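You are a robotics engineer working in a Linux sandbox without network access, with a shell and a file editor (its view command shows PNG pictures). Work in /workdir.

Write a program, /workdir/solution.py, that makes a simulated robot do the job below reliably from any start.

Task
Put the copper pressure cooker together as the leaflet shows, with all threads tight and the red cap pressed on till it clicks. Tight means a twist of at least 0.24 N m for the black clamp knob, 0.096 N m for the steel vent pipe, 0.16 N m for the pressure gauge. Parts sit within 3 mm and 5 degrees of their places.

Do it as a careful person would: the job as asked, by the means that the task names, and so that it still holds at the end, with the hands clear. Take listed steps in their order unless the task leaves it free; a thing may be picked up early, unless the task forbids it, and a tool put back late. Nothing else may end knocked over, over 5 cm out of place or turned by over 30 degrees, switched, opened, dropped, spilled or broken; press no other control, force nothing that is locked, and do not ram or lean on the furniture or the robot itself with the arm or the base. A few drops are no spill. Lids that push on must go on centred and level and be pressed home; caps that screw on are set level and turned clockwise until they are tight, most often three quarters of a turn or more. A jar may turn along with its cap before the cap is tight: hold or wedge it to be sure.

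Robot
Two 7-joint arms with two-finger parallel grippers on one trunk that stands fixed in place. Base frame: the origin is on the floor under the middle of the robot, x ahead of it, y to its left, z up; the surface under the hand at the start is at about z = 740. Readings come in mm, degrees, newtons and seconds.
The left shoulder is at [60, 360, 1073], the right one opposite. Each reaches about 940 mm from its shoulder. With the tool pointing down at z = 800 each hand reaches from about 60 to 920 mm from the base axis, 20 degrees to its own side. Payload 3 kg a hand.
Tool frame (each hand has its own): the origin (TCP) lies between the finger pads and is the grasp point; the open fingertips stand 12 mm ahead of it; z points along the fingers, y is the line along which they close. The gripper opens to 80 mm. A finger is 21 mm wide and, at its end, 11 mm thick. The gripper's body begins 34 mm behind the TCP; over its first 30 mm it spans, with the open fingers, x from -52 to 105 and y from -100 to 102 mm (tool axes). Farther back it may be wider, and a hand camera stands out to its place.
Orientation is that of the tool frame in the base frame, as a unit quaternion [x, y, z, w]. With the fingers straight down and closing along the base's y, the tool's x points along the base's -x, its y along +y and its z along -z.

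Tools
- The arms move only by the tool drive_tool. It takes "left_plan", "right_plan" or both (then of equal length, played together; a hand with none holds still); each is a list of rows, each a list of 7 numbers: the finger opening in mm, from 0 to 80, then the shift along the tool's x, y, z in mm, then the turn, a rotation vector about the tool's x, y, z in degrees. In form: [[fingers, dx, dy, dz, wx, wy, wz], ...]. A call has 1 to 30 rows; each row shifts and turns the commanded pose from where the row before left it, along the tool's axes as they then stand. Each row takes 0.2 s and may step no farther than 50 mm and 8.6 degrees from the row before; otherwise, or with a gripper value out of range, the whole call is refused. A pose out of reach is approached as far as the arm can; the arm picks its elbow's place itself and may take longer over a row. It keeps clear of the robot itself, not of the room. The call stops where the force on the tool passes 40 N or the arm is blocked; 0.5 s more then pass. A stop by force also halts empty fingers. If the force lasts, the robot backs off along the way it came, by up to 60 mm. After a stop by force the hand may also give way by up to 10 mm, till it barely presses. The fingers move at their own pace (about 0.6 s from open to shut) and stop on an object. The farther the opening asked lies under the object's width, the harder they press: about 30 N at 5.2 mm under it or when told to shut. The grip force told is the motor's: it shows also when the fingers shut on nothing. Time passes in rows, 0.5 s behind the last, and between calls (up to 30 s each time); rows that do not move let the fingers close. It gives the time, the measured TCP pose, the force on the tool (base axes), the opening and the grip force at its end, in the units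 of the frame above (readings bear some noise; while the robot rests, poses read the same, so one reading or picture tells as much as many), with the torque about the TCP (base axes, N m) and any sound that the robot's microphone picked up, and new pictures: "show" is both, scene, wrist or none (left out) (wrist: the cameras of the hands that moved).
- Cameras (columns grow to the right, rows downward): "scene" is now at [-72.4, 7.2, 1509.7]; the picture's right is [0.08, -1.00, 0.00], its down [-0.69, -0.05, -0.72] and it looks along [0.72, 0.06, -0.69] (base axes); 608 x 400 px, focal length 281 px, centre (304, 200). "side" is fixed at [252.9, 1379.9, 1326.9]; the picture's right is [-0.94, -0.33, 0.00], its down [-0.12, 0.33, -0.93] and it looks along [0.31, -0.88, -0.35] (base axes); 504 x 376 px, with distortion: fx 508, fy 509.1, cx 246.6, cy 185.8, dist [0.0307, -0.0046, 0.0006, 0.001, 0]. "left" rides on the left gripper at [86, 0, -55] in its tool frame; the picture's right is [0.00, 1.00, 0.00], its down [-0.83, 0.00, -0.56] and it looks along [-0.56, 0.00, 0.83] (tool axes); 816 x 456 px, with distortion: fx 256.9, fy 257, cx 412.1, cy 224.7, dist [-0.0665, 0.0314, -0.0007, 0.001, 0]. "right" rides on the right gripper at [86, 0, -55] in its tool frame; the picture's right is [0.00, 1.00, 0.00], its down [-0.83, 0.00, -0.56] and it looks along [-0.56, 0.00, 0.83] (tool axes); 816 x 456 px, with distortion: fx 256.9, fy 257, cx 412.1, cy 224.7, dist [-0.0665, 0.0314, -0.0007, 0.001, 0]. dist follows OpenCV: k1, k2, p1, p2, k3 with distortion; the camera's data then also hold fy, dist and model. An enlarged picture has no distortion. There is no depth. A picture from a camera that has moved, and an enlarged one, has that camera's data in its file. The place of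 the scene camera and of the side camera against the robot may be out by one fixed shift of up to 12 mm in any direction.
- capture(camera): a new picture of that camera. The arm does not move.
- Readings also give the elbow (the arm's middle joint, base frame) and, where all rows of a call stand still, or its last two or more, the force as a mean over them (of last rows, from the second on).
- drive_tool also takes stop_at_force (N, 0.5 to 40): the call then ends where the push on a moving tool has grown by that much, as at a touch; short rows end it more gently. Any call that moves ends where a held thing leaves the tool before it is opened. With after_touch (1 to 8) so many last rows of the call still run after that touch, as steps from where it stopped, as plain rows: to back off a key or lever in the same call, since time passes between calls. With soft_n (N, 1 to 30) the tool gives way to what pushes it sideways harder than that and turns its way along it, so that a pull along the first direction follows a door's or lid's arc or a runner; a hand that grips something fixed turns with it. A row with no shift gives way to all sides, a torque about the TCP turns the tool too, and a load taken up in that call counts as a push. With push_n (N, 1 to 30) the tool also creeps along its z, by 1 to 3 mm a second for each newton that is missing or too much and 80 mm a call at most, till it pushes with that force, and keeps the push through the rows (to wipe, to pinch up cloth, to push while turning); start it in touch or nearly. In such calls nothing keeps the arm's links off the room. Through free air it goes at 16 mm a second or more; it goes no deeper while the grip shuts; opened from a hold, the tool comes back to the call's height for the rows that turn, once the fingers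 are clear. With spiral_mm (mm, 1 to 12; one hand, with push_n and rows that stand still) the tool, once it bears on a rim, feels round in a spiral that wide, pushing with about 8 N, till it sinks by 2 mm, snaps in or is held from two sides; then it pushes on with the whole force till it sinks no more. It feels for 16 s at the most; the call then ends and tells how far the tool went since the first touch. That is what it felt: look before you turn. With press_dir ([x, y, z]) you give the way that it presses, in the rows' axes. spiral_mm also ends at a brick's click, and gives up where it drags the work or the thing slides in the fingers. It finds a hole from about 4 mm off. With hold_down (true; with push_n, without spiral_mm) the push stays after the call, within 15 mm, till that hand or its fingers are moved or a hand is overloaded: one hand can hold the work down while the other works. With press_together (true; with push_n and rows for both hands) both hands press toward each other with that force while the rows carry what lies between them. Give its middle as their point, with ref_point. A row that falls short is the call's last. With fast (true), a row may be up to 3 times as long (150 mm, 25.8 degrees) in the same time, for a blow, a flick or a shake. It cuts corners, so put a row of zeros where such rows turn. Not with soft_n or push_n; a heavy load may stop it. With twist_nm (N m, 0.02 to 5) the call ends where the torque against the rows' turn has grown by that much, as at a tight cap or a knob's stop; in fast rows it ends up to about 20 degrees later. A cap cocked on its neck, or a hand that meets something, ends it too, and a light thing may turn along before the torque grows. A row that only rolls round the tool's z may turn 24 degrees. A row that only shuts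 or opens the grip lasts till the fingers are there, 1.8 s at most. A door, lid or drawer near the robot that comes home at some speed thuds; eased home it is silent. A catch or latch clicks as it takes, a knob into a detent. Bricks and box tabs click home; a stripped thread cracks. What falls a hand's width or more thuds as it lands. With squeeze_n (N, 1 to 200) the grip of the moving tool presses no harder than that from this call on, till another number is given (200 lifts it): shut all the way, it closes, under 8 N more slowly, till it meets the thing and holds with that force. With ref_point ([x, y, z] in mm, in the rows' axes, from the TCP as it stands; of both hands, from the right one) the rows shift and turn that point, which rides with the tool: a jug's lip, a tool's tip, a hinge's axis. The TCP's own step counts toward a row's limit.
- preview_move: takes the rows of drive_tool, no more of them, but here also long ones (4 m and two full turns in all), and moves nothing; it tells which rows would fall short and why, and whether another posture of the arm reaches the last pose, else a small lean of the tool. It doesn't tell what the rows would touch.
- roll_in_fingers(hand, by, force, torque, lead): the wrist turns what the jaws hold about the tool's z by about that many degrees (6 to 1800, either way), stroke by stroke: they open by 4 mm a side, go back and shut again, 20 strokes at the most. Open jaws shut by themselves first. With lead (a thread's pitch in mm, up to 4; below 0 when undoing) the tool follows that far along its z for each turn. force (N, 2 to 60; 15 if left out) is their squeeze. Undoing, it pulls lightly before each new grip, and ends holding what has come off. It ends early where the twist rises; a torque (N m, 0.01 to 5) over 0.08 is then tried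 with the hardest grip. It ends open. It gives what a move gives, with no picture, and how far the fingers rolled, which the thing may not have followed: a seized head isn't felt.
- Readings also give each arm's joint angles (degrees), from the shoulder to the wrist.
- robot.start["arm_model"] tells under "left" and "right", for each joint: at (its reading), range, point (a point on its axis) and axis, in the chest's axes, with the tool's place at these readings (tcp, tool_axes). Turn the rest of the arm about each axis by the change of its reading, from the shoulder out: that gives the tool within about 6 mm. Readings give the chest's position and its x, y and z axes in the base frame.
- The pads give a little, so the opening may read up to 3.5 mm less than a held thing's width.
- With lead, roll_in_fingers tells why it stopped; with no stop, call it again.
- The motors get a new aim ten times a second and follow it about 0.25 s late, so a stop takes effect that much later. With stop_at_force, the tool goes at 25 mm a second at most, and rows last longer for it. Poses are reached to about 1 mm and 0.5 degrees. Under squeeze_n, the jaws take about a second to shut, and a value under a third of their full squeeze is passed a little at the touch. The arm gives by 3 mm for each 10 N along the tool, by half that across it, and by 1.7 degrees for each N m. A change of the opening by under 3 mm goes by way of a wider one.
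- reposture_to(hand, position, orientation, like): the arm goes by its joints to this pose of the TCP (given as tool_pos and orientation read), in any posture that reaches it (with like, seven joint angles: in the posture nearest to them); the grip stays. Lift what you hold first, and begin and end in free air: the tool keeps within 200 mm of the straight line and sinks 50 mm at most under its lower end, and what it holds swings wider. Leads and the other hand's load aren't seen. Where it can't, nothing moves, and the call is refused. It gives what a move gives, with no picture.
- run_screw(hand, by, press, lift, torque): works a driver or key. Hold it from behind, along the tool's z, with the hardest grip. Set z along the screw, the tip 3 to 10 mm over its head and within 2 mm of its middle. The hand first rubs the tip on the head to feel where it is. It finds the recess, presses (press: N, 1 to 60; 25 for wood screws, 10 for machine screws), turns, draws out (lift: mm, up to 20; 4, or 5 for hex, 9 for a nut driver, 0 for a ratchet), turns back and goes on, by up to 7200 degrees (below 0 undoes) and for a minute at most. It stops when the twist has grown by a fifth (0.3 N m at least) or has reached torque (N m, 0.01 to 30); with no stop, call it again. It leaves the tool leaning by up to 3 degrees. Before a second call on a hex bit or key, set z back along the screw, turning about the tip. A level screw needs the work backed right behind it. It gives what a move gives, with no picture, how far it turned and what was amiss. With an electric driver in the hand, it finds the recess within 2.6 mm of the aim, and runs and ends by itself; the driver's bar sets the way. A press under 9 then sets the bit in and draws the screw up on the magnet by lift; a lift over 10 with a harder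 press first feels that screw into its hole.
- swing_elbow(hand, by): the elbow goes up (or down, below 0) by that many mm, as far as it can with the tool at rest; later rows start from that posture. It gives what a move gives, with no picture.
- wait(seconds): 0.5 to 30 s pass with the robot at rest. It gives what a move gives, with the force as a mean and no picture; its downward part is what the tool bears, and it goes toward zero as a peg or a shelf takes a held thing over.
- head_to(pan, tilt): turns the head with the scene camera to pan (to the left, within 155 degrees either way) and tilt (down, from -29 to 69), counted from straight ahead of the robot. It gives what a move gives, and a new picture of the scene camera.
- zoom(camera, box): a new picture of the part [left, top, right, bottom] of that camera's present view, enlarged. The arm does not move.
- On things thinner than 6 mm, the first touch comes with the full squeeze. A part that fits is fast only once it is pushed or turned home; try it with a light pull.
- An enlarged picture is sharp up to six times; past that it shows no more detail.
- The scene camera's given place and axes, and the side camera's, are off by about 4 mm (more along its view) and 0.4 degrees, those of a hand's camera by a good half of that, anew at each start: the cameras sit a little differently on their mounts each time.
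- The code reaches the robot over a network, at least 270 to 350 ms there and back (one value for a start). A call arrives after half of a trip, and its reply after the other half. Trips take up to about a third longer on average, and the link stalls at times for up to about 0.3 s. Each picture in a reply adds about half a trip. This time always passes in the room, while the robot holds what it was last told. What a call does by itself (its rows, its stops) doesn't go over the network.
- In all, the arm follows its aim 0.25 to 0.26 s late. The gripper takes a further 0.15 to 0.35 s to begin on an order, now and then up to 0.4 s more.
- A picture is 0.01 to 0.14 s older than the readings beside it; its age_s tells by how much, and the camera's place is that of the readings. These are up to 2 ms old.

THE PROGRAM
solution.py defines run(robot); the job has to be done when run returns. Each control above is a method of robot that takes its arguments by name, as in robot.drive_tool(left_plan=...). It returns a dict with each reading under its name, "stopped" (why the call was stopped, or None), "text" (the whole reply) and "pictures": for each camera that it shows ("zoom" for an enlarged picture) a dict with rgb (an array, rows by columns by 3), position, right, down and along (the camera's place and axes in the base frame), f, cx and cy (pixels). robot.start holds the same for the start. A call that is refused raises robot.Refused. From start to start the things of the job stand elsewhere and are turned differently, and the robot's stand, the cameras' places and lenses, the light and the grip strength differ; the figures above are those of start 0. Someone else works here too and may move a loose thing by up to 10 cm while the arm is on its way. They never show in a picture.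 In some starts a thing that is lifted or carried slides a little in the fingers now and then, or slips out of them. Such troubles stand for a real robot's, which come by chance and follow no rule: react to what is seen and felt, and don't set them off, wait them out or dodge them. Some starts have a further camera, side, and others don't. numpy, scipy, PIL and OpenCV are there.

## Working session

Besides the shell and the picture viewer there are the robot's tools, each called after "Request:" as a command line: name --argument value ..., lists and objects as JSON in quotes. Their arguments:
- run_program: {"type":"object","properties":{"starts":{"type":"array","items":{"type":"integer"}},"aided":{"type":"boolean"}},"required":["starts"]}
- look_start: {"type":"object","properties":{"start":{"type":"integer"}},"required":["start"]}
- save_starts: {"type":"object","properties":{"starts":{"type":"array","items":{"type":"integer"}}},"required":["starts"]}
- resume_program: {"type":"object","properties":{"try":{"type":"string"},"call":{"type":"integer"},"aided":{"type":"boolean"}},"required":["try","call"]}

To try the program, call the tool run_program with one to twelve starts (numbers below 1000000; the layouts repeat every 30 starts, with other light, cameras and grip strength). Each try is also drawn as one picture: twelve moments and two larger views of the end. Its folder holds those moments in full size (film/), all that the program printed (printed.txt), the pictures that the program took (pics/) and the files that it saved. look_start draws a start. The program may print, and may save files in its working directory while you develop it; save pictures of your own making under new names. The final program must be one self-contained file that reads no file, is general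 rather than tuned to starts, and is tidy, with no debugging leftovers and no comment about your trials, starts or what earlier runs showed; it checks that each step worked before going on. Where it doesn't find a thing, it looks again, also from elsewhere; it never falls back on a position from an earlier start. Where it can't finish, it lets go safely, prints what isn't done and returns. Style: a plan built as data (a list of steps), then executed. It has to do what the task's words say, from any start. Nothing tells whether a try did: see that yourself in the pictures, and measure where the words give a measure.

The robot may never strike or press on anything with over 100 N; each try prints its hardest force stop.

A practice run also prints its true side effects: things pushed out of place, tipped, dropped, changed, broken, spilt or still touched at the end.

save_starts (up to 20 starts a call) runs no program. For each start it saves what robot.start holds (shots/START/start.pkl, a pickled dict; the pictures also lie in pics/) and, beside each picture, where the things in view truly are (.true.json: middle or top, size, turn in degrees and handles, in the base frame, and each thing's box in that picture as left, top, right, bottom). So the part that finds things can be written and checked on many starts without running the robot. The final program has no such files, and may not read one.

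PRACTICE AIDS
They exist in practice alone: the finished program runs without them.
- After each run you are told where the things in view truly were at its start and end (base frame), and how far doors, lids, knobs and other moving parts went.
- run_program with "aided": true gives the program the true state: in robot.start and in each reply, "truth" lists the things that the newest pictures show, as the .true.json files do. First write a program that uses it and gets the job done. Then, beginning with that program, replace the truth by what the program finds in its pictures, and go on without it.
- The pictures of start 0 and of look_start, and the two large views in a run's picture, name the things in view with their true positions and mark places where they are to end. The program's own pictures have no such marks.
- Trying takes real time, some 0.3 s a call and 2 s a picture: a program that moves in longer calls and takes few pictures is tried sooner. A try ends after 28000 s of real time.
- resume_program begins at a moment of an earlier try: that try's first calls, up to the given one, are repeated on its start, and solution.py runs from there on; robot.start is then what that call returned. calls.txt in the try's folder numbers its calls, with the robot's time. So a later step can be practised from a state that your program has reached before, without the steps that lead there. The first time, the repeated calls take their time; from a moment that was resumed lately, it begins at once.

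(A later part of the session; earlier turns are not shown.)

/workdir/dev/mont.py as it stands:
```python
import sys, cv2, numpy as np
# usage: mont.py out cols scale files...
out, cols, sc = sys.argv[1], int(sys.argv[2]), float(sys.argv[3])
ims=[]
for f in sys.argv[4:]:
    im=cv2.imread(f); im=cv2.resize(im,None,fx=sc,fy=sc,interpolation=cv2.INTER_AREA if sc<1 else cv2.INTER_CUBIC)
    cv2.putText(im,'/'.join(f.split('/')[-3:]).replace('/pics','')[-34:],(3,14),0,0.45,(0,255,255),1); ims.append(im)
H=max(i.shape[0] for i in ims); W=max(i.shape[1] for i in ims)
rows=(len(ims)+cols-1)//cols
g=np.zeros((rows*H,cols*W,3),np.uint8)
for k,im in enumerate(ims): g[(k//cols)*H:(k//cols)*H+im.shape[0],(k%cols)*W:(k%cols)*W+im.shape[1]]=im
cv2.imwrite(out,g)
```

Request:
run_program --starts '[0,1,2,3,4,5,6,7,17]'

```text
start 0: the program ran to its end; ended at 1765 s after 840 calls; force stops 0; side effects: none; picture: runs/027_start0/film.png
truly, at the start (base frame, mm): copper cooker pot middle [740.0, 146.0, 800.0], turned -90.0 degrees; cross trivet middle [851.0, 349.0, 748.0], turned -47.0 degrees; steel steamer insert middle [883.0, -63.0, 771.0], turned -103.0 degrees; blue sealing ring middle [752.0, 483.0, 745.0], turned -65.0 degrees; steel cooker lid middle [701.0, -266.0, 764.0], turned 127.0 degrees; brass valve weight middle [594.0, 119.0, 761.0], turned -87.0 degrees; black clamp knob middle [584.0, 366.0, 749.0], turned -5.0 degrees; black clamp knob middle [732.0, 499.0, 749.0], turned 54.0 degrees; steel vent pipe middle [597.0, 198.0, 764.0], turned -106.0 degrees; red safety cap middle [576.0, 255.0, 756.0], turned 15.0 degrees; pressure gauge middle [593.0, 21.0, 771.0], turned -90.0 degrees
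truly, at the end (base frame, mm): copper cooker pot middle [737.0, 142.0, 800.0], turned -90.0 degrees; cross trivet middle [737.0, 142.0, 753.0], turned -90.0 degrees; steel steamer insert middle [737.0, 140.0, 792.0], turned -88.0 degrees; blue sealing ring middle [736.0, 142.0, 835.0], turned -81.0 degrees; steel cooker lid middle [736.0, 142.0, 858.0], turned -90.0 degrees; brass valve weight middle [706.0, 185.0, 884.0], turned -162.0 degrees; black clamp knob middle [737.0, 252.0, 854.0], turned -129.0 degrees; black clamp knob middle [736.0, 32.0, 854.0], turned 35.0 degrees; steel vent pipe middle [705.0, 185.0, 870.0], turned -90.0 degrees; red safety cap middle [705.0, 98.0, 862.0], turned -60.0 degrees; pressure gauge middle [789.0, 142.0, 877.0], turned -58.0 degrees

start 1: the program ran to its end; ended at 1887 s after 884 calls; force stops 0; side effects: none; picture: runs/027_start1/film.png
truly, at the start (base frame, mm): copper cooker pot middle [740.0, 4.0, 800.0], turned -90.0 degrees; cross trivet middle [855.0, 217.0, 748.0], turned -29.0 degrees; steel steamer insert middle [890.0, -174.0, 771.0], turned -70.0 degrees; blue sealing ring middle [690.0, 284.0, 745.0], turned -91.0 degrees; steel cooker lid middle [710.0, -353.0, 764.0], turned 131.0 degrees; brass valve weight middle [593.0, -21.0, 761.0], turned -90.0 degrees; black clamp knob middle [647.0, 198.0, 751.0], turned -77.0 degrees; black clamp knob middle [700.0, 274.0, 749.0], turned -87.0 degrees; steel vent pipe middle [580.0, -215.0, 756.0], turned 50.0 degrees; red safety cap middle [543.0, 73.0, 748.0], turned -126.0 degrees; pressure gauge middle [543.0, -168.0, 763.0], turned 154.0 degrees
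truly, at the end (base frame, mm): copper cooker pot middle [741.0, 4.0, 800.0], turned -91.0 degrees; cross trivet middle [739.0, 3.0, 753.0], turned -1.0 degrees; steel steamer insert middle [742.0, 5.0, 792.0], turned -25.0 degrees; blue sealing ring middle [741.0, 4.0, 835.0], turned -108.0 degrees; steel cooker lid middle [741.0, 3.0, 858.0], turned -91.0 degrees; brass valve weight middle [712.0, 47.0, 884.0], turned -151.0 degrees; black clamp knob middle [738.0, -106.0, 854.0], turned -99.0 degrees; black clamp knob middle [743.0, 114.0, 854.0], turned 174.0 degrees; steel vent pipe middle [712.0, 47.0, 870.0], turned 108.0 degrees; red safety cap middle [710.0, -40.0, 862.0], turned 175.0 degrees; pressure gauge middle [794.0, 2.0, 877.0], turned -109.0 degrees
screw first knob: the first knob is 3.1 mm and 0.4 degrees off its place.

start 2: the program ran to its end; ended at 2120 s after 992 calls; force stops 0; side effects: none; picture: runs/027_start2/film.png
truly, at the start (base frame, mm): copper cooker pot middle [776.0, -31.0, 800.0], turned -90.0 degrees; cross trivet middle [895.0, 178.0, 748.0], turned -53.0 degrees; steel steamer insert middle [921.0, -201.0, 771.0], turned -90.0 degrees; blue sealing ring middle [741.0, 298.0, 745.0], turned -105.0 degrees; steel cooker lid middle [728.0, -317.0, 764.0], turned -23.0 degrees; brass valve weight middle [649.0, 134.0, 757.0], turned -86.0 degrees; black clamp knob middle [650.0, 245.0, 749.0], turned -89.0 degrees; black clamp knob middle [735.0, 320.0, 749.0], turned 154.0 degrees; steel vent pipe middle [683.0, 164.0, 756.0], turned -81.0 degrees; red safety cap middle [626.0, -104.0, 756.0], turned -91.0 degrees; pressure gauge middle [629.0, -156.0, 771.0], turned -90.0 degrees
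truly, at the end (base frame, mm): copper cooker pot middle [776.0, -30.0, 800.0], turned -94.0 degrees; cross trivet middle [775.0, -30.0, 753.0], turned -4.0 degrees; steel steamer insert middle [776.0, -30.0, 792.0], turned -78.0 degrees; blue sealing ring middle [776.0, -31.0, 835.0], turned -154.0 degrees; steel cooker lid middle [776.0, -30.0, 858.0], turned -93.0 degrees; brass valve weight middle [749.0, 16.0, 884.0], turned -75.0 degrees; black clamp knob middle [784.0, 79.0, 854.0], turned 112.0 degrees; black clamp knob middle [769.0, -140.0, 854.0], turned 116.0 degrees; steel vent pipe middle [748.0, 16.0, 870.0], turned 87.0 degrees; red safety cap middle [743.0, -71.0, 862.0], turned -64.0 degrees; pressure gauge middle [829.0, -33.0, 877.0], turned -78.0 degrees
mount lid: the lid does not go down onto its seat.
mount vent pipe: the left hand was stopped on its way.

start 3: the program ran to its end; ended at 1939 s after 875 calls; force stops 0; side effects: none; picture: runs/027_start3/film.png
truly, at the start (base frame, mm): copper cooker pot middle [740.0, 4.0, 800.0], turned -90.0 degrees; cross trivet middle [861.0, 225.0, 748.0], turned -41.0 degrees; steel steamer insert middle [885.0, -166.0, 771.0], turned -90.0 degrees; blue sealing ring middle [652.0, 312.0, 745.0], turned -83.0 degrees; steel cooker lid middle [703.0, -303.0, 764.0], turned -14.0 degrees; brass valve weight middle [647.0, 317.0, 753.0], turned 102.0 degrees; black clamp knob middle [583.0, 117.0, 757.0], turned -90.0 degrees; black clamp knob middle [556.0, 205.0, 749.0], turned 17.0 degrees; steel vent pipe middle [801.0, 315.0, 756.0], turned -58.0 degrees; red safety cap middle [593.0, -71.0, 756.0], turned -90.0 degrees; pressure gauge middle [593.0, -121.0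, 771.0], turned -90.0 degrees
truly, at the end (base frame, mm): copper cooker pot middle [740.0, 4.0, 800.0], turned -93.0 degrees; cross trivet middle [740.0, 2.0, 753.0], turned -3.0 degrees; steel steamer insert middle [741.0, 5.0, 792.0], turned -48.0 degrees; blue sealing ring middle [740.0, 4.0, 835.0], turned -101.0 degrees; steel cooker lid middle [740.0, 3.0, 858.0], turned -94.0 degrees; brass valve weight middle [713.0, 49.0, 884.0], turned 84.0 degrees; black clamp knob middle [747.0, 114.0, 854.0], turned 129.0 degrees; black clamp knob middle [734.0, -106.0, 854.0], turned -44.0 degrees; steel vent pipe middle [713.0, 48.0, 870.0], turned -16.0 degrees; red safety cap middle [707.0, -38.0, 862.0], turned -64.0 degrees; pressure gauge middle [793.0, 0.0, 877.0], turned -60.0 degrees
mount weight: the weight is not where it was.
Not done: the trivet is 3.3 mm and 2.5 degrees off its place, where the fingers can't get at it

start 4: the program ran to its end; ended at 2172 s after 1000 calls; force stops 0; side effects: none; picture: runs/027_start4/film.png
truly, at the start (base frame, mm): copper cooker pot middle [776.0, 40.0, 800.0], turned -90.0 degrees; cross trivet middle [871.0, 245.0, 748.0], turned -45.0 degrees; steel steamer insert middle [921.0, -130.0, 771.0], turned -90.0 degrees; blue sealing ring middle [698.0, 344.0, 745.0], turned -73.0 degrees; steel cooker lid middle [726.0, -270.0, 764.0], turned -17.0 degrees; brass valve weight middle [583.0, 199.0, 753.0], turned -143.0 degrees; black clamp knob middle [678.0, 302.0, 749.0], turned -6.0 degrees; black clamp knob middle [818.0, 362.0, 749.0], turned 80.0 degrees; steel vent pipe middle [692.0, 369.0, 756.0], turned -18.0 degrees; red safety cap middle [593.0, 130.0, 752.0], turned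 -32.0 degrees; pressure gauge middle [629.0, -85.0, 771.0], turned -90.0 degrees
truly, at the end (base frame, mm): copper cooker pot middle [779.0, 40.0, 800.0], turned -91.0 degrees; cross trivet middle [777.0, 41.0, 753.0], turned -1.0 degrees; steel steamer insert middle [778.0, 39.0, 792.0], turned -76.0 degrees; blue sealing ring middle [779.0, 40.0, 835.0], turned -75.0 degrees; steel cooker lid middle [780.0, 41.0, 858.0], turned -91.0 degrees; brass valve weight middle [751.0, 85.0, 884.0], turned 166.0 degrees; black clamp knob middle [781.0, 150.0, 854.0], turned -69.0 degrees; black clamp knob middle [776.0, -69.0, 854.0], turned 61.0 degrees; steel vent pipe middle [750.0, 85.0, 870.0], turned 21.0 degrees; red safety cap middle [748.0, -2.0, 862.0], turned -105.0 degrees; pressure gauge middle [833.0, 39.0, 877.0], turned 35.0 degrees
mount lid: the pot is not where it was.

start 5: the program ran to its end; ended at 1895 s after 888 calls; force stops 0; side effects: none; picture: runs/027_start5/film.png
truly, at the start (base frame, mm): copper cooker pot middle [740.0, -66.0, 800.0], turned -90.0 degrees; cross trivet middle [881.0, 154.0, 748.0], turned 145.0 degrees; steel steamer insert middle [885.0, -237.0, 771.0], turned -90.0 degrees; blue sealing ring middle [683.0, 262.0, 745.0], turned -118.0 degrees; steel cooker lid middle [695.0, -354.0, 764.0], turned -19.0 degrees; brass valve weight middle [595.0, -73.0, 761.0], turned -89.0 degrees; black clamp knob middle [656.0, 122.0, 749.0], turned 17.0 degrees; black clamp knob middle [703.0, 237.0, 749.0], turned 43.0 degrees; steel vent pipe middle [573.0, 131.0, 756.0], turned 0.0 degrees; red safety cap middle [545.0, -131.0, 748.0], turned -67.0 degrees; pressure gauge middle [593.0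, -191.0, 771.0], turned -90.0 degrees
truly, at the end (base frame, mm): copper cooker pot middle [740.0, -66.0, 800.0], turned -92.0 degrees; cross trivet middle [740.0, -65.0, 753.0], turned 178.0 degrees; steel steamer insert middle [741.0, -66.0, 792.0], turned -62.0 degrees; blue sealing ring middle [740.0, -66.0, 835.0], turned -135.0 degrees; steel cooker lid middle [741.0, -66.0, 858.0], turned -92.0 degrees; brass valve weight middle [711.0, -21.0, 884.0], turned -17.0 degrees; black clamp knob middle [745.0, 44.0, 854.0], turned -44.0 degrees; black clamp knob middle [736.0, -176.0, 854.0], turned -31.0 degrees; steel vent pipe middle [712.0, -21.0, 870.0], turned 88.0 degrees; red safety cap middle [708.0, -108.0, 862.0], turned 20.0 degrees; pressure gauge middle [794.0, -68.0, 877.0], turned -63.0 degrees
mount second knob: the second knob does not go down onto its seat.

start 6: the program ran to its end; ended at 2106 s after 972 calls; force stops 0; side effects: none; picture: runs/027_start6/film.png
truly, at the start (base frame, mm): copper cooker pot middle [776.0, 110.0, 800.0], turned -90.0 degrees; cross trivet middle [894.0, 319.0, 748.0], turned -45.0 degrees; steel steamer insert middle [887.0, -109.0, 771.0], turned -69.0 degrees; blue sealing ring middle [738.0, 435.0, 745.0], turned -96.0 degrees; steel cooker lid middle [715.0, -281.0, 764.0], turned -57.0 degrees; brass valve weight middle [629.0, 85.0, 761.0], turned -90.0 degrees; black clamp knob middle [597.0, 330.0, 749.0], turned 177.0 degrees; black clamp knob middle [642.0, 430.0, 751.0], turned 47.0 degrees; steel vent pipe middle [585.0, 199.0, 756.0], turned 176.0 degrees; red safety cap middle [577.0, 49.0, 748.0], turned -159.0 degrees; pressure gauge middle [629.0, -15.0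, 771.0], turned -90.0 degrees
truly, at the end (base frame, mm): copper cooker pot middle [778.0, 111.0, 800.0], turned -91.0 degrees; cross trivet middle [779.0, 111.0, 753.0], turned -1.0 degrees; steel steamer insert middle [778.0, 113.0, 792.0], turned -40.0 degrees; blue sealing ring middle [778.0, 112.0, 835.0], turned -127.0 degrees; steel cooker lid middle [777.0, 113.0, 858.0], turned -91.0 degrees; brass valve weight middle [748.0, 156.0, 884.0], turned -166.0 degrees; black clamp knob middle [779.0, 221.0, 854.0], turned 89.0 degrees; black clamp knob middle [776.0, 1.0, 854.0], turned 146.0 degrees; steel vent pipe middle [748.0, 156.0, 870.0], turned 179.0 degrees; red safety cap middle [746.0, 70.0, 862.0], turned -24.0 degrees; pressure gauge middle [830.0, 112.0, 877.0], turned 10.0 degrees
mount lid: the lid does not go down onto its seat.

start 7: the program ran to its end; ended at 1162 s after 512 calls; force stops 0; side effects: none; picture: runs/027_start7/film.png
truly, at the start (base frame, mm): copper cooker pot middle [776.0, -31.0, 800.0], turned -90.0 degrees; cross trivet middle [912.0, 189.0, 748.0], turned -45.0 degrees; steel steamer insert middle [920.0, -229.0, 771.0], turned -84.0 degrees; blue sealing ring middle [725.0, 262.0, 745.0], turned -94.0 degrees; steel cooker lid middle [734.0, -355.0, 764.0], turned -38.0 degrees; brass valve weight middle [681.0, 244.0, 753.0], turned -141.0 degrees; black clamp knob middle [629.0, 94.0, 757.0], turned -90.0 degrees; black clamp knob middle [744.0, 274.0, 749.0], turned -171.0 degrees; steel vent pipe middle [584.0, 150.0, 756.0], turned -122.0 degrees; red safety cap middle [629.0, -106.0, 756.0], turned -90.0 degrees; pressure gauge middle [607.0, -159.0, 771.0], turned -137.0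 degrees
truly, at the end (base frame, mm): copper cooker pot middle [776.0, -31.0, 800.0], turned -90.0 degrees; cross trivet middle [775.0, -30.0, 753.0], turned 0.0 degrees; steel steamer insert middle [777.0, -30.0, 792.0], turned -55.0 degrees; blue sealing ring middle [775.0, -31.0, 835.0], turned -139.0 degrees; steel cooker lid middle [775.0, -31.0, 858.0], turned -90.0 degrees; brass valve weight middle [681.0, 244.0, 753.0], turned -141.0 degrees; black clamp knob middle [776.0, 79.0, 855.0], turned -127.0 degrees; black clamp knob middle [746.0, 268.0, 749.0], turned -179.0 degrees; steel vent pipe middle [584.0, 150.0, 756.0], turned -122.0 degrees; red safety cap middle [629.0, -106.0, 756.0], turned -90.0 degrees; pressure gauge middle [607.0, -159.0, 771.0], turned -137.0 degrees
mount second knob: the left hand fell short of its aim.
mount second knob: the left hand fell short of its aim.
mount second knob: the left hand fell short of its aim.
mount second knob: the left hand fell short of its aim.
mount second knob: the left hand fell short of its aim.
Not done: mount second knob; screw second knob; screw first knob; screw second knob; screw first knob; mount vent pipe; screw vent pipe; mount cap; press cap; mount gauge; screw gauge; mount weight

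start 17: the program ran to its end; ended at 1777 s after 858 calls; force stops 0; side effects: none; picture: runs/027_start17/film.png
truly, at the start (base frame, mm): copper cooker pot middle [740.0, 146.0, 800.0], turned -90.0 degrees; cross trivet middle [891.0, 372.0, 748.0], turned -43.0 degrees; steel steamer insert middle [895.0, -63.0, 771.0], turned -122.0 degrees; blue sealing ring middle [681.0, 415.0, 745.0], turned -88.0 degrees; steel cooker lid middle [702.0, -243.0, 764.0], turned -134.0 degrees; brass valve weight middle [680.0, 407.0, 753.0], turned 9.0 degrees; black clamp knob middle [607.0, 313.0, 749.0], turned -113.0 degrees; black clamp knob middle [562.0, 380.0, 749.0], turned 35.0 degrees; steel vent pipe middle [572.0, 497.0, 756.0], turned -7.0 degrees; red safety cap middle [593.0, 71.0, 756.0], turned -90.0 degrees; pressure gauge middle [600.0, -91.0, 763.0], turned -55.0 degrees
truly, at the end (base frame, mm): copper cooker pot middle [736.0, 144.0, 800.0], turned -90.0 degrees; cross trivet middle [736.0, 145.0, 753.0], turned -1.0 degrees; steel steamer insert middle [735.0, 144.0, 792.0], turned -77.0 degrees; blue sealing ring middle [736.0, 143.0, 835.0], turned -118.0 degrees; steel cooker lid middle [734.0, 143.0, 858.0], turned -90.0 degrees; brass valve weight middle [704.0, 187.0, 884.0], turned -11.0 degrees; black clamp knob middle [736.0, 254.0, 854.0], turned 171.0 degrees; black clamp knob middle [735.0, 34.0, 854.0], turned 20.0 degrees; steel vent pipe middle [704.0, 187.0, 870.0], turned -79.0 degrees; red safety cap middle [704.0, 100.0, 862.0], turned 180.0 degrees; pressure gauge middle [787.0, 143.0, 877.0], turned 177.0 degrees
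```

```bash
cd /workdir; cp -r src /tmp/src_027; for s in 0 1 2 3 4 5 6 7 17; do echo "== $s $(tail -1 runs/027_start$s/log.txt)"; grep -h "TROUBLE\|heard\|stopped\|FAILED" runs/027_start$s/log.txt | cut -c1-170 | grep -v "stop_at_force\|touch" | head -14; done
```

```text
== 0 [1765s c840 cpu253] mem 264
[1452s c684 cpu223]    ! drive_tool ['heard: snap']
== 1 [1887s c884 cpu275] mem 286
[1045s c488 cpu171]   TROUBLE the first knob is 3.1 mm and 0.4 degrees off its place
[1535s c723 cpu240]    ! drive_tool ['heard: snap']
== 2 [2120s c992 cpu289] mem 292
[556s c250 cpu113]   TROUBLE the lid does not go down onto its seat
[1359s c617 cpu214]    ! drive_tool ['stopped in row 9 (left hand): the held thing left the tool; the commanded pose is now the measured one']
[1359s c617 cpu214]   TROUBLE the left hand was stopped on its way
[1749s c818 cpu254]    ! drive_tool ['heard: snap']
== 3 [1938s c875 cpu290] mem 293
[1505s c684 cpu237]    ! drive_tool ['heard: snap']
[1821s c820 cpu273]   track weight [646.5 317.3 740.8] T0.2 y-0.0 d[-0.  0. -0.] r[-0.1 -0.2 -0. ] s0.44 FAILED
[1821s c820 cpu273]   TROUBLE the weight is not where it was
== 4 [2172s c1000 cpu333] mem 275
[700s c290 cpu159]   track pot [777.5  40.4 740.9] T0.1 y-91.5 d[ 0.9  0.5 -0.1] r[ 0.1 -0.1 -1.6] s0.50 FAILED
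[700s c290 cpu159]   TROUBLE the pot is not where it was
[1779s c818 cpu289]    ! drive_tool ['heard: snap']
== 5 [1894s c888 cpu267] mem 278
[782s c351 cpu143]   TROUBLE the second knob does not go down onto its seat
[1632s c759 cpu242]    ! drive_tool ['heard: snap']
== 6 [2106s c972 cpu297] mem 282
[544s c239 cpu128]   TROUBLE the lid does not go down onto its seat
[1725s c793 cpu259]    ! drive_tool ['heard: snap']
== 7 [1162s c512 cpu258] mem 295
[652s c301 cpu133]   TROUBLE the left hand fell short of its aim
[773s c354 cpu160]   TROUBLE the left hand fell short of its aim
[892s c403 cpu190]   TROUBLE the left hand fell short of its aim
[1010s c453 cpu219]   TROUBLE the left hand fell short of its aim
[1142s c506 cpu257]   TROUBLE the left hand fell short of its aim
== 17 [1777s c858 cpu317] mem 274
[1386s c674 cpu214]    ! drive_tool ['heard: snap']
```

View /workdir/runs/027_start0/film.png

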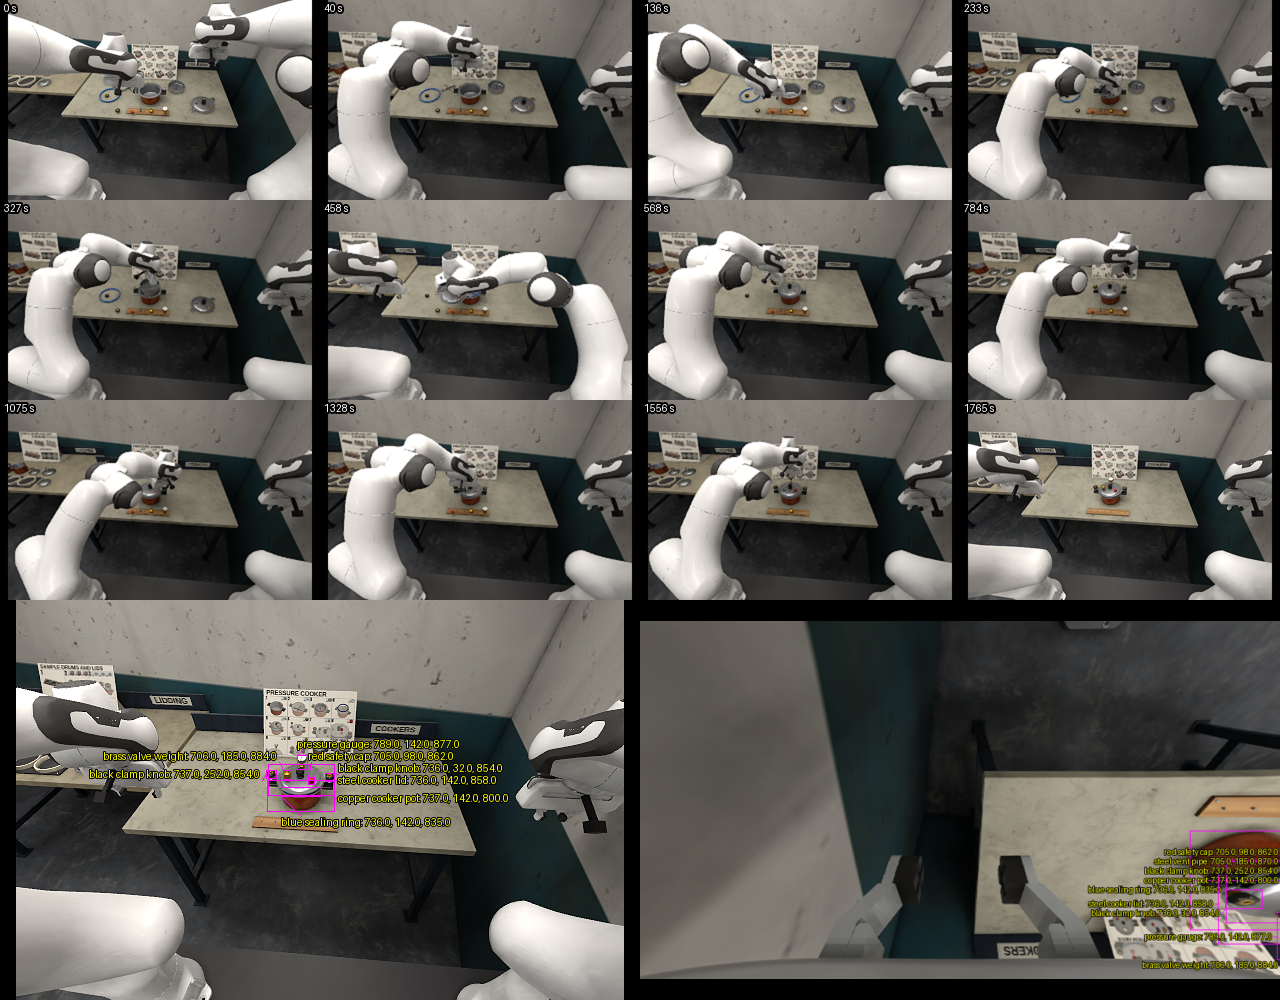

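```bash
cd /workdir/runs; grep -n "MOUNT second" -A22 027_start7/log.txt | head -30 | cut -c1-190; echo; grep "move second" 027_start7/log.txt; for s in 0 1 2 3 4 5 6 7 17; do echo "$s $(grep -h "move trivet" 027_start$s/log.txt | cut -d']' -f2- | cut -c14-40 | tr '\n' ' ') $(grep -h "track trivet" 027_start$s/log.txt | tail -1 | cut -d']' -f2-)"; done
```

```text
112:[604s c282 cpu121] MOUNT second knob
113-[604s c282 cpu127]   move second knob l25/25s45(7) w35.8 at [ 775.6 -141.3  852.8]
114-[618s c284 cpu127]   track second knob [743.4 273.6 740.5] T0.2 y8.9 d[-0.6 -0.2  0. ] r[0.1 0.2 0.2] s0.88
115-[624s c286 cpu128]   track second knob [743.4 273.8 740.6] T0.2 y8.8 d[-0.   0.1  0.2] r[ 0.2  0.2 -0.1] s0.81
116-[630s c288 cpu128]   lower 12.0 touch=False F[0.3 0.6 0. ] [742.9 274.5 760. ]
117-[636s c292 cpu128]   hold second knob  d[ 0.7 -0.  -0.3] r[ 0.1 -0.4  0.1] s0.80 w34.0
118-[643s c295 cpu130]   track lid [775.1 -30.6 834. ] T0.2 y-90.6 d[-0.5  0.1  0. ] r[-0.1  0.  -0. ] s0.70
119-[643s c296 cpu131]   hold second knob  d[ 0.7 -0.  -0.8] r[-0.4 -2.3 -1.1] s0.73 w34.0
120-[648s c299 cpu132]   track lid [775.2 -30.5 834.1] T0.2 y-90.6 d[0.1 0.  0.1] r[0.1 0.  0. ] s0.69
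121-[648s c300 cpu133]   hold second knob  d[-0.8  0.   0.9] r[ 0.5 -2.2  0.8] s0.73 w34.0
122-[652s c301 cpu133]    ! drive_tool ['left hand out of reach, approached as far as the arm can: row 2 (row 2: the arm is stretched; short by 5.0 mm ']
123-[652s c301 cpu133]   TROUBLE the left hand fell short of its aim
124-[652s c301 cpu133] RECOVER 
125-[665s c304 cpu134]   lower 50.0 touch=True F[-0.2  0.2  0. ] load [742.1 273.9 741.7] T0.3 y9.2
126-[686s c316 cpu134]    ! swing_elbow ['right hand out of reach, approached as far as the arm can: row 1']
127-[698s c324 cpu135]   large lid [775.5 -30.3 834. ] T0.1 y-90.4
128-[698s c324 cpu135]   large board [628.9 -31.1 739.9] T0.1 y-90.0
129-[698s c324 cpu136]   large leaflet [1039.6  -24.8  740. ] T0.0 y2.7
130-[716s c329 cpu145]   id [747.5 272.5 740. ] second knob [742.3 273.6 740.1] T0.0 y8.4 mid [742.3 273.6 749.4] s0.79 tone 0.4
131:[716s c329 cpu146] MOUNT second knob
132-[716s c329 cpu154]   move second knob l25/25s45(8) w35.8 at [ 776.9 -140.9  852.6]
133-[733s c331 cpu154]   track second knob [742.2 273.5 740.3] T0.1 y8.9 d[ 0.  -0.1  0.2] r[0.1 0.1 0.4] s0.87
134-[737s c333 cpu155]   track second knob [742.4 273.4 740. ] T0.1 y8.8 d[ 0.2 -0.1 -0.3] r[ 0.1  0.  -0. ] s0.83
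135-[743s c335 cpu155]   lower 12.0 touch=False F[-0.1  0.5 -0.2] [740.  275.3 764. ]
136-[747s c338 cpu155]   hold second knob  d[ 0.7  0.  -1. ] r[ 0.1 -0.4 -0.2] s0.82 w33.8
137-[753s c341 cpu157]   track lid [775.4 -30.4 834. ] T0.2 y-90.6 d[-0.1 -0.1  0.1] r[-0.1  0.  -0.2] s0.72
138-[753s c342 cpu158]   hold second knob  d[ 0.5 -0.  -0.7] r[-0.2 -2.2 -0.7] s0.74 w33.8
139-[758s c345 cpu159]   track lid [775.4 -30.5 834.1] T0.2 y-90.6 d[-0.  -0.   0.1] r[0. 0. 0.] s0.70
140-[758s c346 cpu160]   hold second knob  d[ 0.2 -0.  -0.1] r[-0.5 -0.1 -0.8] s0.72 w33.8
141-[771s c353 cpu160]   lower 13.1 touch=True F[ 0.5 -0.2  0.4] load [ 776.7 -141.1  861.4] T0.1 y32.6

[604s c282 cpu127]   move second knob l25/25s45(7) w35.8 at [ 775.6 -141.3  852.8]
[716s c329 cpu154]   move second knob l25/25s45(8) w35.8 at [ 776.9 -140.9  852.6]
[835s c381 cpu185]   move second knob l25/25s45(9) w35.8 at [ 777.1 -141.5  852.5]
[954s c430 cpu213]   move second knob l25/25s45(9) w35.8 at [ 777.1 -141.2  852.4]
[1074s c481 cpu249]   move second knob l25/25s45(10) w35.8 at [ 776.9 -141.4  852.3]
0 t l0/0d36(25) w25 at [739.4     track trivet [740.8 145.8 744.7] T0.6 y0.7 d[ 0.3 -0.4 -0.1] r[-0.7 -0.4  0.6] s0.61
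1 t l0/0d36(29) w3.5 at [739.     track trivet [739.1   3.5 743.3] T1.3 y0.2 d[-0.7 -1.1 -1.2] r[-0.1  1.   0. ] s0.60
2 t l35/35(8) w3.5 at [810. 4 t l0/0d36(31) w3.5 at [775.     track trivet [774.6 -31.6 744.8] T0.7 y90.2 d[-0.5 -0.4  0.2] r[-0.1 -1.  -0.1] s0.73
3 t l8/8d40(32) w3.5 at [740.     track trivet [741.2   1.5 743.1] T2.4 y0.9 d[ 0.7 -2.9 -1.6] r[ 1.2 -2.   0.8] s0.55
4 t l8/8d40(32) w3.5 at [777.     track trivet [774.1  39.9 746.1] T0.7 y0.4 d[-1.6  0.4  1.4] r[ 0.2 -0.7  0.3] s0.68
5 t l16/16d46(38) w3.5 at [73     track trivet [739.4 -65.4 745.9] T0.4 y0.4 d[-0.5  1.   1.1] r[ 0.5 -0.1  0.4] s0.72
6 t l16/16d46(37) w3.5 at [77     track trivet [776.5 109.7 745.2] T0.4 y0.3 d[ 0.5 -1.   0.4] r[-0.5 -0.4  0.1] s0.74
7 t l25/25d52(45) w3.5 at [77     track trivet [774.2 -30.1 745.4] T0.6 y0.4 d[-0.9  1.1  0.7] r[-0.1  0.4  0.3] s0.75
17 t l16/16d46(37) w3.5 at [73     track trivet [740.9 147.  744.7] T0.5 y0.3 d[ 1.1  0.6 -0.3] r[-0.3 -0.3  0.2] s0.71
```

```bash
cd /workdir/runs; for s in 2 4 6; do echo "== $s"; awk '/MOUNT lid/{f=1} /MOUNT first/{f=0} f' 027_start$s/log.txt | grep -v "large\|swing\|track lid\|hold lid" | cut -c1-150 | sed 's/ cpu[0-9]*//'; done
```

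```text
== 2
[439s c187] MOUNT lid
[439s c187]   move lid r0/0(1) w31.4 at [775.6 -31.2 834. ]
[464s c195]   lower 12.0 touch=False F[ 0.7 -0.2 -0.1] [ 727.3 -316.4  784.4]
[478s c204]   track pot [775.9 -31.2 740.4] T0.1 y-89.9 d[0.5 0.  0.3] r[-0.1 -0.1 -0.1] s0.65
[483s c208]   track pot [775.8 -31.1 740.4] T0.1 y-89.9 d[-0.1  0.1  0.1] r[-0.  -0.1 -0. ] s0.68
[496s c216]   lower 26.5 touch=True F[-0.3  0.3 -2.3] load [775.2 -32.9 853.3] T0.2 y-89.7
[506s c222]   track pot [776.1 -31.3 740.7] T0.1 y-90.1 d[ 0.2 -0.2  0.3] r[-0.1 -0.  -0.2] s0.52
[512s c226]   track pot [776.8 -31.3 740.7] T0.1 y-90.5 d[ 0.7  0.1 -0. ] r[-0.1 -0.  -0.4] s0.56
[525s c234]   lower 26.8 touch=True F[ 0.   1.  -5.1] load [776.9 -30.9 853.1] T0.2 y-91.0
[535s c240]   track pot [775.3 -30.9 740.9] T0.2 y-89.6 d[-1.7  0.3  0.2] r[ 0.1 -0.2  0.9] s0.64
[541s c244]   track pot [775.3 -30.9 740.9] T0.2 y-89.5 d[-0.2 -0.1  0. ] r[ 0.1 -0.2  0. ] s0.67
[551s c249]   lower 25.7 touch=True F[ 0.5 -1.  -3.3] load [775.3 -30.9 853.1] T0.1 y-89.5
[556s c250]   TROUBLE the lid does not go down onto its seat
[556s c250] RECOVER 
[567s c253]   lower 50.0 touch=True F[ 0.3 -0.3 -3. ] load [ 728.4 -315.7  746.1] T0.3 y-22.6
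[605s c273] MOUNT lid
[605s c273]   move lid r0/0(1) w31.4 at [775.6 -31.5 834.9]
[635s c281]   lower 12.0 touch=False F[-1.  -0.6 -0.5] [ 728.6 -315.5  783.6]
[649s c290]   track pot [775.1 -30.6 741.2] T0.1 y-89.2 d[-1.1  0.7  0.2] r[-0.1  0.   0.5] s0.60
[654s c294]   track pot [775.  -30.4 741.3] T0.1 y-89.2 d[-0.1  0.2  0.1] r[-0.   0.   0.1] s0.60
[671s c301]   lower 26.2 touch=True F[ 0.9 -0.1 -5.1] load [775.3 -30.4 834.2] T0.1 y-89.5
[671s c301]   set_on [ 0.1  0.3 92.9] T0.1 y-0.3 F [ 0.9 -0.1 -5.1]
[682s c309]   track pot [775.9 -31.3 740.2] T0.1 y-89.8 d[ 0.8 -0.9 -1.1] r[-0.  -0.1 -0.6] s0.68
[682s c309]   INSPECTED lid [ 0.1  0.7 -0.1] [-0.  -0.2 -0.3]
== 4
[661s c275] MOUNT lid
[661s c275]   move lid r8/8(2) w31.4 at [776.1  39.5 835. ]
[687s c282]   lower 12.0 touch=False F[ 0.7  0.2 -0.6] [ 726.  -270.7  785.1]
[700s c290]   track pot [777.5  40.4 740.9] T0.1 y-91.5 d[ 0.9  0.5 -0.1] r[ 0.1 -0.1 -1.6] s0.50 FAILED
[700s c290]   TROUBLE the pot is not where it was
[700s c290] RECOVER 
[714s c293]   lower 50.0 touch=True F[-0.5  1.3 -3.6] load [ 726.5 -269.7  740.3] T0.4 y-17.0
[747s c312] MOUNT lid
[747s c312]   move lid r8/8(2) w31.4 at [777.3  39.1 835.1]
[783s c321]   lower 12.0 touch=False F[-0.8 -0.1  1.1] [ 727.4 -270.4  784.4]
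[797s c330]   track pot [777.6  40.3 740.7] T0.1 y-90.3 d[-0.8  1.4 -0.4] r[ 0.  -0.1 -0.2] s0.50
[802s c334]   track pot [777.4  40.1 740.2] T0.2 y-90.5 d[-0.4 -0.1 -0.5] r[-0.1 -0.1 -0.2] s0.58
[813s c339]   lower 25.6 touch=True F[-0.4 -0.4 -3.6] load [777.3  40.7 846.6] T0.3 y-90.5
[824s c345]   track pot [777.4  40.3 739.9] T0.2 y-90.7 d[-0.2  0.1 -0.3] r[ 0.1 -0.2 -0.2] s0.61
[829s c349]   track pot [777.2  40.4 739.7] T0.3 y-90.7 d[-0.3 -0.1 -0.1] r[ 0.2 -0.1  0. ] s0.63
[840s c353]   lower 26.4 touch=True F[ 0.   0.3 -4.8] load [777.5  40.5 837.8] T0.5 y-90.9
[851s c359]   track pot [777.7  40.6 739.9] T0.1 y-91.1 d[0.3 0.3 0.1] r[-0.  -0.1 -0.4] s0.66
[856s c363]   track pot [777.7  40.4 740. ] T0.1 y-91.2 d[-0.  -0.2  0.1] r[-0.  -0.1 -0.1] s0.60
[873s c371]   lower 25.5 touch=True F[-1.  -0.6 -4.9] load [778.1  40.5 835.2] T0.3 y-91.0
[873s c371]   set_on [-0.1  0.5 95.2] T0.2 y0.2 F [-1.  -0.6 -4.9]
[886s c379]   track pot [777.2  39.6 739.8] T0.1 y-91.0 d[-0.5 -0.7 -0.2] r[-0.1  0.   0.3] s0.49
[886s c379]   INSPECTED lid [0.8 0.1 0.4] [ 0.2 -0.   0. ]
== 6
[416s c175] MOUNT lid
[416s c175]   move lid r25/25(4) w31.4 at [775.8 110.2 834.1]
[450s c184]   lower 12.0 touch=False F[-0.1 -0.6  0. ] [ 715.3 -282.4  784.6]
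[461s c192]   track pot [776.5 111.1 739.9] T0.2 y-89.8 d[ 1.   0.4 -0.2] r[ 0.2  0.  -0.1] s0.75
[466s c196]   track pot [776.9 111.1 739.6] T0.2 y-89.9 d[ 0.5 -0.2 -0.2] r[ 0.2  0.  -0.1] s0.72
[482s c204]   lower 25.7 touch=True F[-1.  -1.  -3.7] load [777.3 111.5 838.9] T0.2 y-90.1
[492s c210]   track pot [777.2 110.8 739.6] T0.1 y-90.0 d[ 0.3 -0.4 -0.1] r[ 0.1  0.  -0. ] s0.73
[498s c214]   track pot [777.2 110.8 739.5] T0.1 y-90.0 d[ 0.1 -0.2 -0.1] r[ 0.1  0.  -0. ] s0.73
[511s c220]   lower 25.9 touch=True F[-0.4 -0.3 -4.2] load [777.1 110.4 838.4] T0.6 y-89.9
[522s c226]   track pot [777.7 110.7 739.5] T0.1 y-89.7 d[ 0.5 -0.2 -0.1] r[ 0.1 -0.   0.2] s0.76
[527s c230]   track pot [777.8 110.7 739.4] T0.1 y-89.8 d[ 0.1 -0.1 -0.1] r[ 0.1 -0.  -0. ] s0.76
[539s c238]   lower 26.6 touch=True F[ 1.   0.1 -5. ] load [778.6 110.1 851.9] T0.3 y-89.9
[544s c239]   TROUBLE the lid does not go down onto its seat
[544s c239] RECOVER 
[555s c242]   lower 50.0 touch=True F[-1.1 -1.2 -3.8] load [ 716.3 -280.   740. ] T0.5 y-57.0
[607s c265]   id [670. 600. 740.] first knob [666.3 588.  740.5] T0.0 y47.2 mid [666.3 588.  749.7] s0.84 tone 0.5
[607s c265] MOUNT lid
[607s c265]   move lid r25/25(4) w31.4 at [776.7 110.2 834.1]
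[642s c277]   lower 12.0 touch=False F[-1.2 -0.1 -0.3] [ 716.  -281.1  785.6]
[656s c286]   track pot [776.5 110.9 740.2] T0.1 y-89.9 d[-0.5  1.   0.1] r[ 0.1 -0.  -0.1] s0.65
[661s c290]   track pot [775.6 111.1 740.3] T0.1 y-90.1 d[-0.7  0.2  0.1] r[ 0.1  0.1 -0.2] s0.75
[678s c298]   lower 25.9 touch=True F[ 0.  -0.5 -3. ] load [776.5 111.8 834.2] T0.1 y-90.2
[678s c298]   set_on [-0.8  0.6 93.9] T0.2 y-0.1 F [ 0.  -0.5 -3. ]
[696s c307]   track pot [776.5 110.  740.2] T0.1 y-89.6 d[ 0.8 -1.2 -0. ] r[ 0.1 -0.   0.5] s0.58
[696s c307]   INSPECTED lid [-0.1  1.4  0.2] [-0.  -0.1  0.3]
```

```bash
cd /workdir/runs; python3 - <<'E'
import cv2,numpy as np
rows=[]
for f in ('027_start2/d0226_track_pot.jpg','027_start4/d0290_track_pot.jpg','027_start6/d0226_track_pot.jpg'):
    a=cv2.imread(f); print(a.shape)
    if a.shape[1]<2448: a=np.pad(a,((0,0),(0,2448-a.shape[1]),(0,0)))
    rows.append(a[:,:2448] if a.shape[1]==2448 else a[:,-2448:])
cv2.imwrite('/workdir/v/a.jpg',cv2.resize(np.vstack(rows),None,fx=0.7,fy=0.7,interpolation=cv2.INTER_AREA))
E
for s in 0 1 2 3 4 5 6 7 17; do echo "$s: $(awk '/MOUNT/{n=$5 $6} /lower.*load/{c[n]=c[n] " " $(NF-2)} END{for(k in c) if (split(c[k],a," ")>1) printf "%s:%s | ",k,c[k]}' 027_start$s/log.txt | tr -d ']')"; done; awk '/MOUNT second/{f=1} /SCREW second/{f=0} f' 027_start5/log.txt | grep -v "large\|swing" | cut -c1-150 | sed 's/ cpu[0-9]*//' | grep -v "track second"| head -30
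```

```text
(456, 3264, 3)
(456, 2448, 3)
(456, 2448, 3)
0: insert: 739.8  | lid:  834.6 | 
1: lid: 852.1 852.7 833.8 | ring: 741.3  | 
2: insert: 740.2 761.2 | trivet: 743.6 779.7 | lid: 853.3 853.1 853.1 746.1 834.2 | 
3: 
4: insert: 740.1 761.2 | lid: 740.3 846.6 837.8 835.2 | 
5: secondknob: 859.1 859.1 858.9 739.4 860.8 | 
6: lid: 838.9 838.4 851.9  834.2 | ring: 741.1  | 
7: secondknob: 741.7 861.4  741.6 741.6 860.8 741.9 | 
17: gauge: 758.6 858.1 | insert: 740.1 761.2 | 
[659s c296] MOUNT second knob
[659s c296]   move second knob l25/25s45(7) w35.8 at [ 739.2 -176.3  853.2]
[692s c304]   lower 12.0 touch=False F[ 0.3  0.1 -0.5] [701.8 237.  758.5]
[698s c308]   hold second knob  d[1.9 0.1 1.1] r[-21.2   8.4 -41.9] s0.61 w34.1
[704s c311]   track lid [740.  -66.1 833.7] T0.2 y-90.3 d[ 0.1 -0.2  0.4] r[-0.2 -0.2 -0.3] s0.68
[704s c312]   hold second knob  d[ 0.2 -0.  -0.1] r[-0.4  0.3 -1.2] s0.68 w34.1
[710s c315]   track lid [740.  -66.  833.7] T0.2 y-90.3 d[-0.1  0.   0. ] r[ 0. -0.  0.] s0.70
[710s c316]   hold second knob  d[ 0.1 -0.1 -0. ] r[-0.4 -0.  -0.1] s0.67 w34.1
[722s c320]   lower 14.0 touch=True F[-0.2 -0.1  0.4] load [ 740.6 -177.1  859.1] T0.2 y109.2
[724s c321]   wind 45 T-0.018 F[-2.1  1.1  5. ] w34.1 gf28.5 off[-0.3  1.3 21.2]
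[732s c325]   track lid [739.9 -66.2 833.8] T0.2 y-90.3 d[-0.  -0.2  0.1] r[-0. -0. -0.] s0.65
[732s c326]   hold second knob  d[ 0.2  0.1 -0. ] r[-0.4  0.1 -0.9] s0.67 w34.1
[737s c329]   track lid [739.9 -66.1 833.9] T0.2 y-90.2 d[-0.1  0.1  0. ] r[0. 0. 0.] s0.66
[737s c330]   hold second knob  d[ 0.6 -0.1 -0.4] r[-0.5  0.5 -0.6] s0.64 w34.1
[745s c332]   lower 13.7 touch=True F[ 0.2 -0.1  0.8] load [ 740.2 -176.1  859.1] T0.3 y110.9
[747s c333]   wind 45 T0.030 F[-1.1 -0.7  4.1] w34.1 gf28.5 off[-0.9 -0.2 21.2]
[755s c337]   track lid [740.  -66.1 833.8] T0.2 y-90.3 d[ 0.1  0.1 -0.1] r[-0. -0. -0.] s0.66
[755s c338]   hold second knob  d[-0.1  0.1  0.1] r[-0.5 -0.2 -0.9] s0.72 w34.1
[761s c341]   track lid [739.8 -66.1 833.8] T0.2 y-90.2 d[-0.1 -0.1  0. ] r[ 0.1 -0.   0. ] s0.71
[761s c342]   hold second knob  d[ 0.  -0.1 -0. ] r[-0.5  0.  -1. ] s0.59 w34.1
[776s c349]   lower 13.2 touch=True F[ 0.9 -0.2  1. ] load [ 740.2 -177.3  858.9] T0.4 y112.9
[778s c350]   wind 45 T0.009 F[-1.3  0.8  5.1] w34.1 gf28.8 off[-1.  -0.  21.5]
[782s c351]   TROUBLE the second knob does not go down onto its seat
[782s c351] RECOVER 
[795s c354]   lower 50.0 touch=True F[0.1 0.5 0.8] load [702.5 236.  739.4] T0.2 y43.8
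[854s c380]   id [707.5 235.  740. ] second knob [703.4 234.5 740.4] T0.0 y50.9 mid [703.4 234.5 749.7] s0.79 tone 0.5
[854s c380] MOUNT second knob
[854s c380]   move second knob r35/35s150(7) w35.8 at [ 740.6 -175.8  852.4]
[886s c387]   lower 12.0 touch=False F[ 0.8 -0.8 -0.1] [701.9 232.4 758.9]
[891s c390]   hold second knob  d[ 0.6 -0.6 -1. ] r[ 0.1 -0.1 -0.6] s0.63 w35.0
```

View /workdir/v/a.jpg

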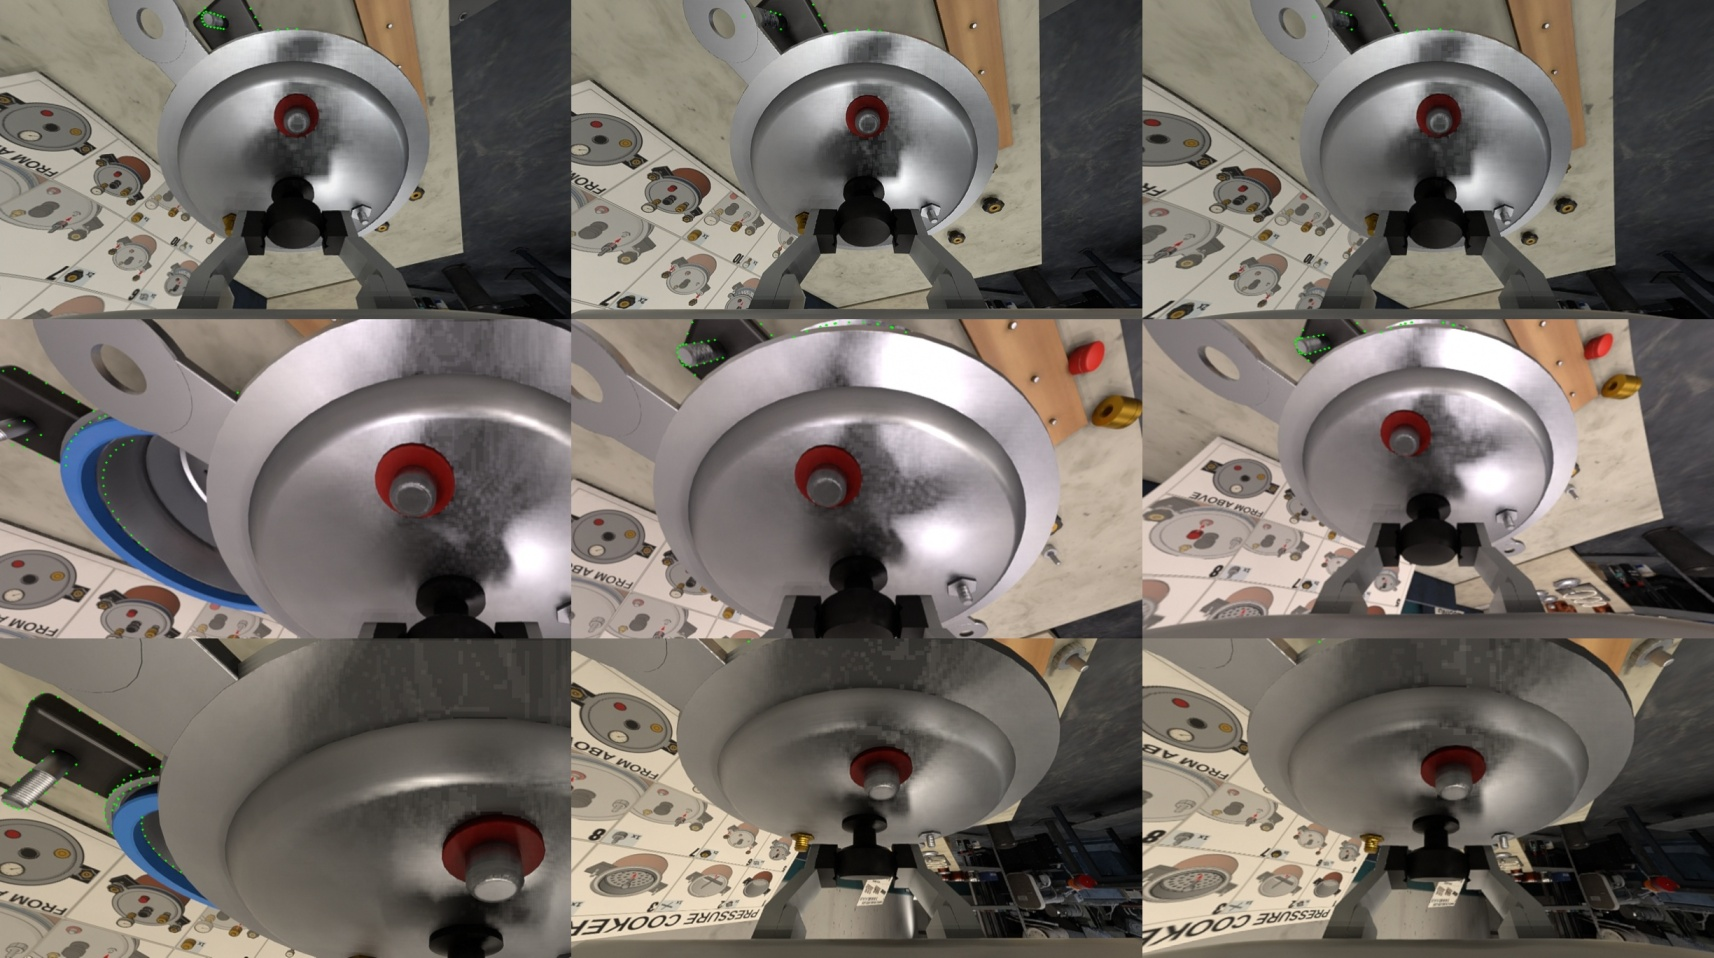

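```bash
cd /workdir/runs; python3 ../dev/mont.py ../v/a.jpg 2 1 027_start5/d0308_hold* 027_start5/d0316_hold* 027_start5/d0390_hold* 027_start7/d0296_hold*; awk '/MOUNT second/{f++} /SCREW second/{f=0} f==2' 027_start5/log.txt | grep -v "large\|swing" | cut -c1-150 | sed 's/ cpu[0-9]*//' | tail -16
```

```text
[854s c380] MOUNT second knob
[854s c380]   move second knob r35/35s150(7) w35.8 at [ 740.6 -175.8  852.4]
[876s c383]   track second knob [702.9 234.2 740.6] T0.1 y50.8 d[-0.5 -0.2  0.1] r[-0.1  0.1 -0.1] s0.83
[880s c385]   track second knob [703.1 234.4 740.2] T0.1 y50.9 d[ 0.2  0.2 -0.3] r[0.  0.1 0.1] s0.82
[886s c387]   lower 12.0 touch=False F[ 0.8 -0.8 -0.1] [701.9 232.4 758.9]
[891s c390]   hold second knob  d[ 0.6 -0.6 -1. ] r[ 0.1 -0.1 -0.6] s0.63 w35.0
[898s c393]   track lid [739.6 -65.9 834. ] T0.1 y-90.0 d[-0.  -0.5  0.1] r[-0.   0.3  0.2] s0.78
[898s c394]   hold second knob  d[ 0.8 -0.1 -0.4] r[-0.   0.2 -0.1] s0.66 w35.0
[904s c397]   track lid [739.6 -65.8 833.9] T0.1 y-90.0 d[-0.   0.1 -0.1] r[ 0.  -0.1 -0. ] s0.76
[904s c398]   hold second knob  d[ 0.2  0.  -0.2] r[ 0.2 -0.2 -0. ] s0.64 w35.0
[914s c402]   lower 13.6 touch=True F[ 0.2 -0.1 -0.3] load [ 739.2 -175.6  860.8] T0.5 y135.3
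[919s c403]   wind 119 T0.050 F[-2.9 -1.5  4. ] w35.0 gf28.9 off[-1.7 -1.  10.4]
[919s c403]   set_on [111.   -0.8 113.7] T0.6 y106.4 F [-2.9 -1.5  4. ]
[932s c411]   track lid [739.9 -65.6 833.9] T0.1 y-90.0 d[ 0.4  0.2 -0. ] r[ 0.2  0.  -0. ] s0.73
[932s c411]   track second knob [ 739.8 -175.8  852.1] T0.7 y15.9 d[ 0.8 -0.6 -0.7] r[ 0.1  0.9 -0.5] s0.87
[932s c411]   INSPECTED second knob [ 0.2 -0.1 -0.4] [-0.  -0.9 -0. ]
```

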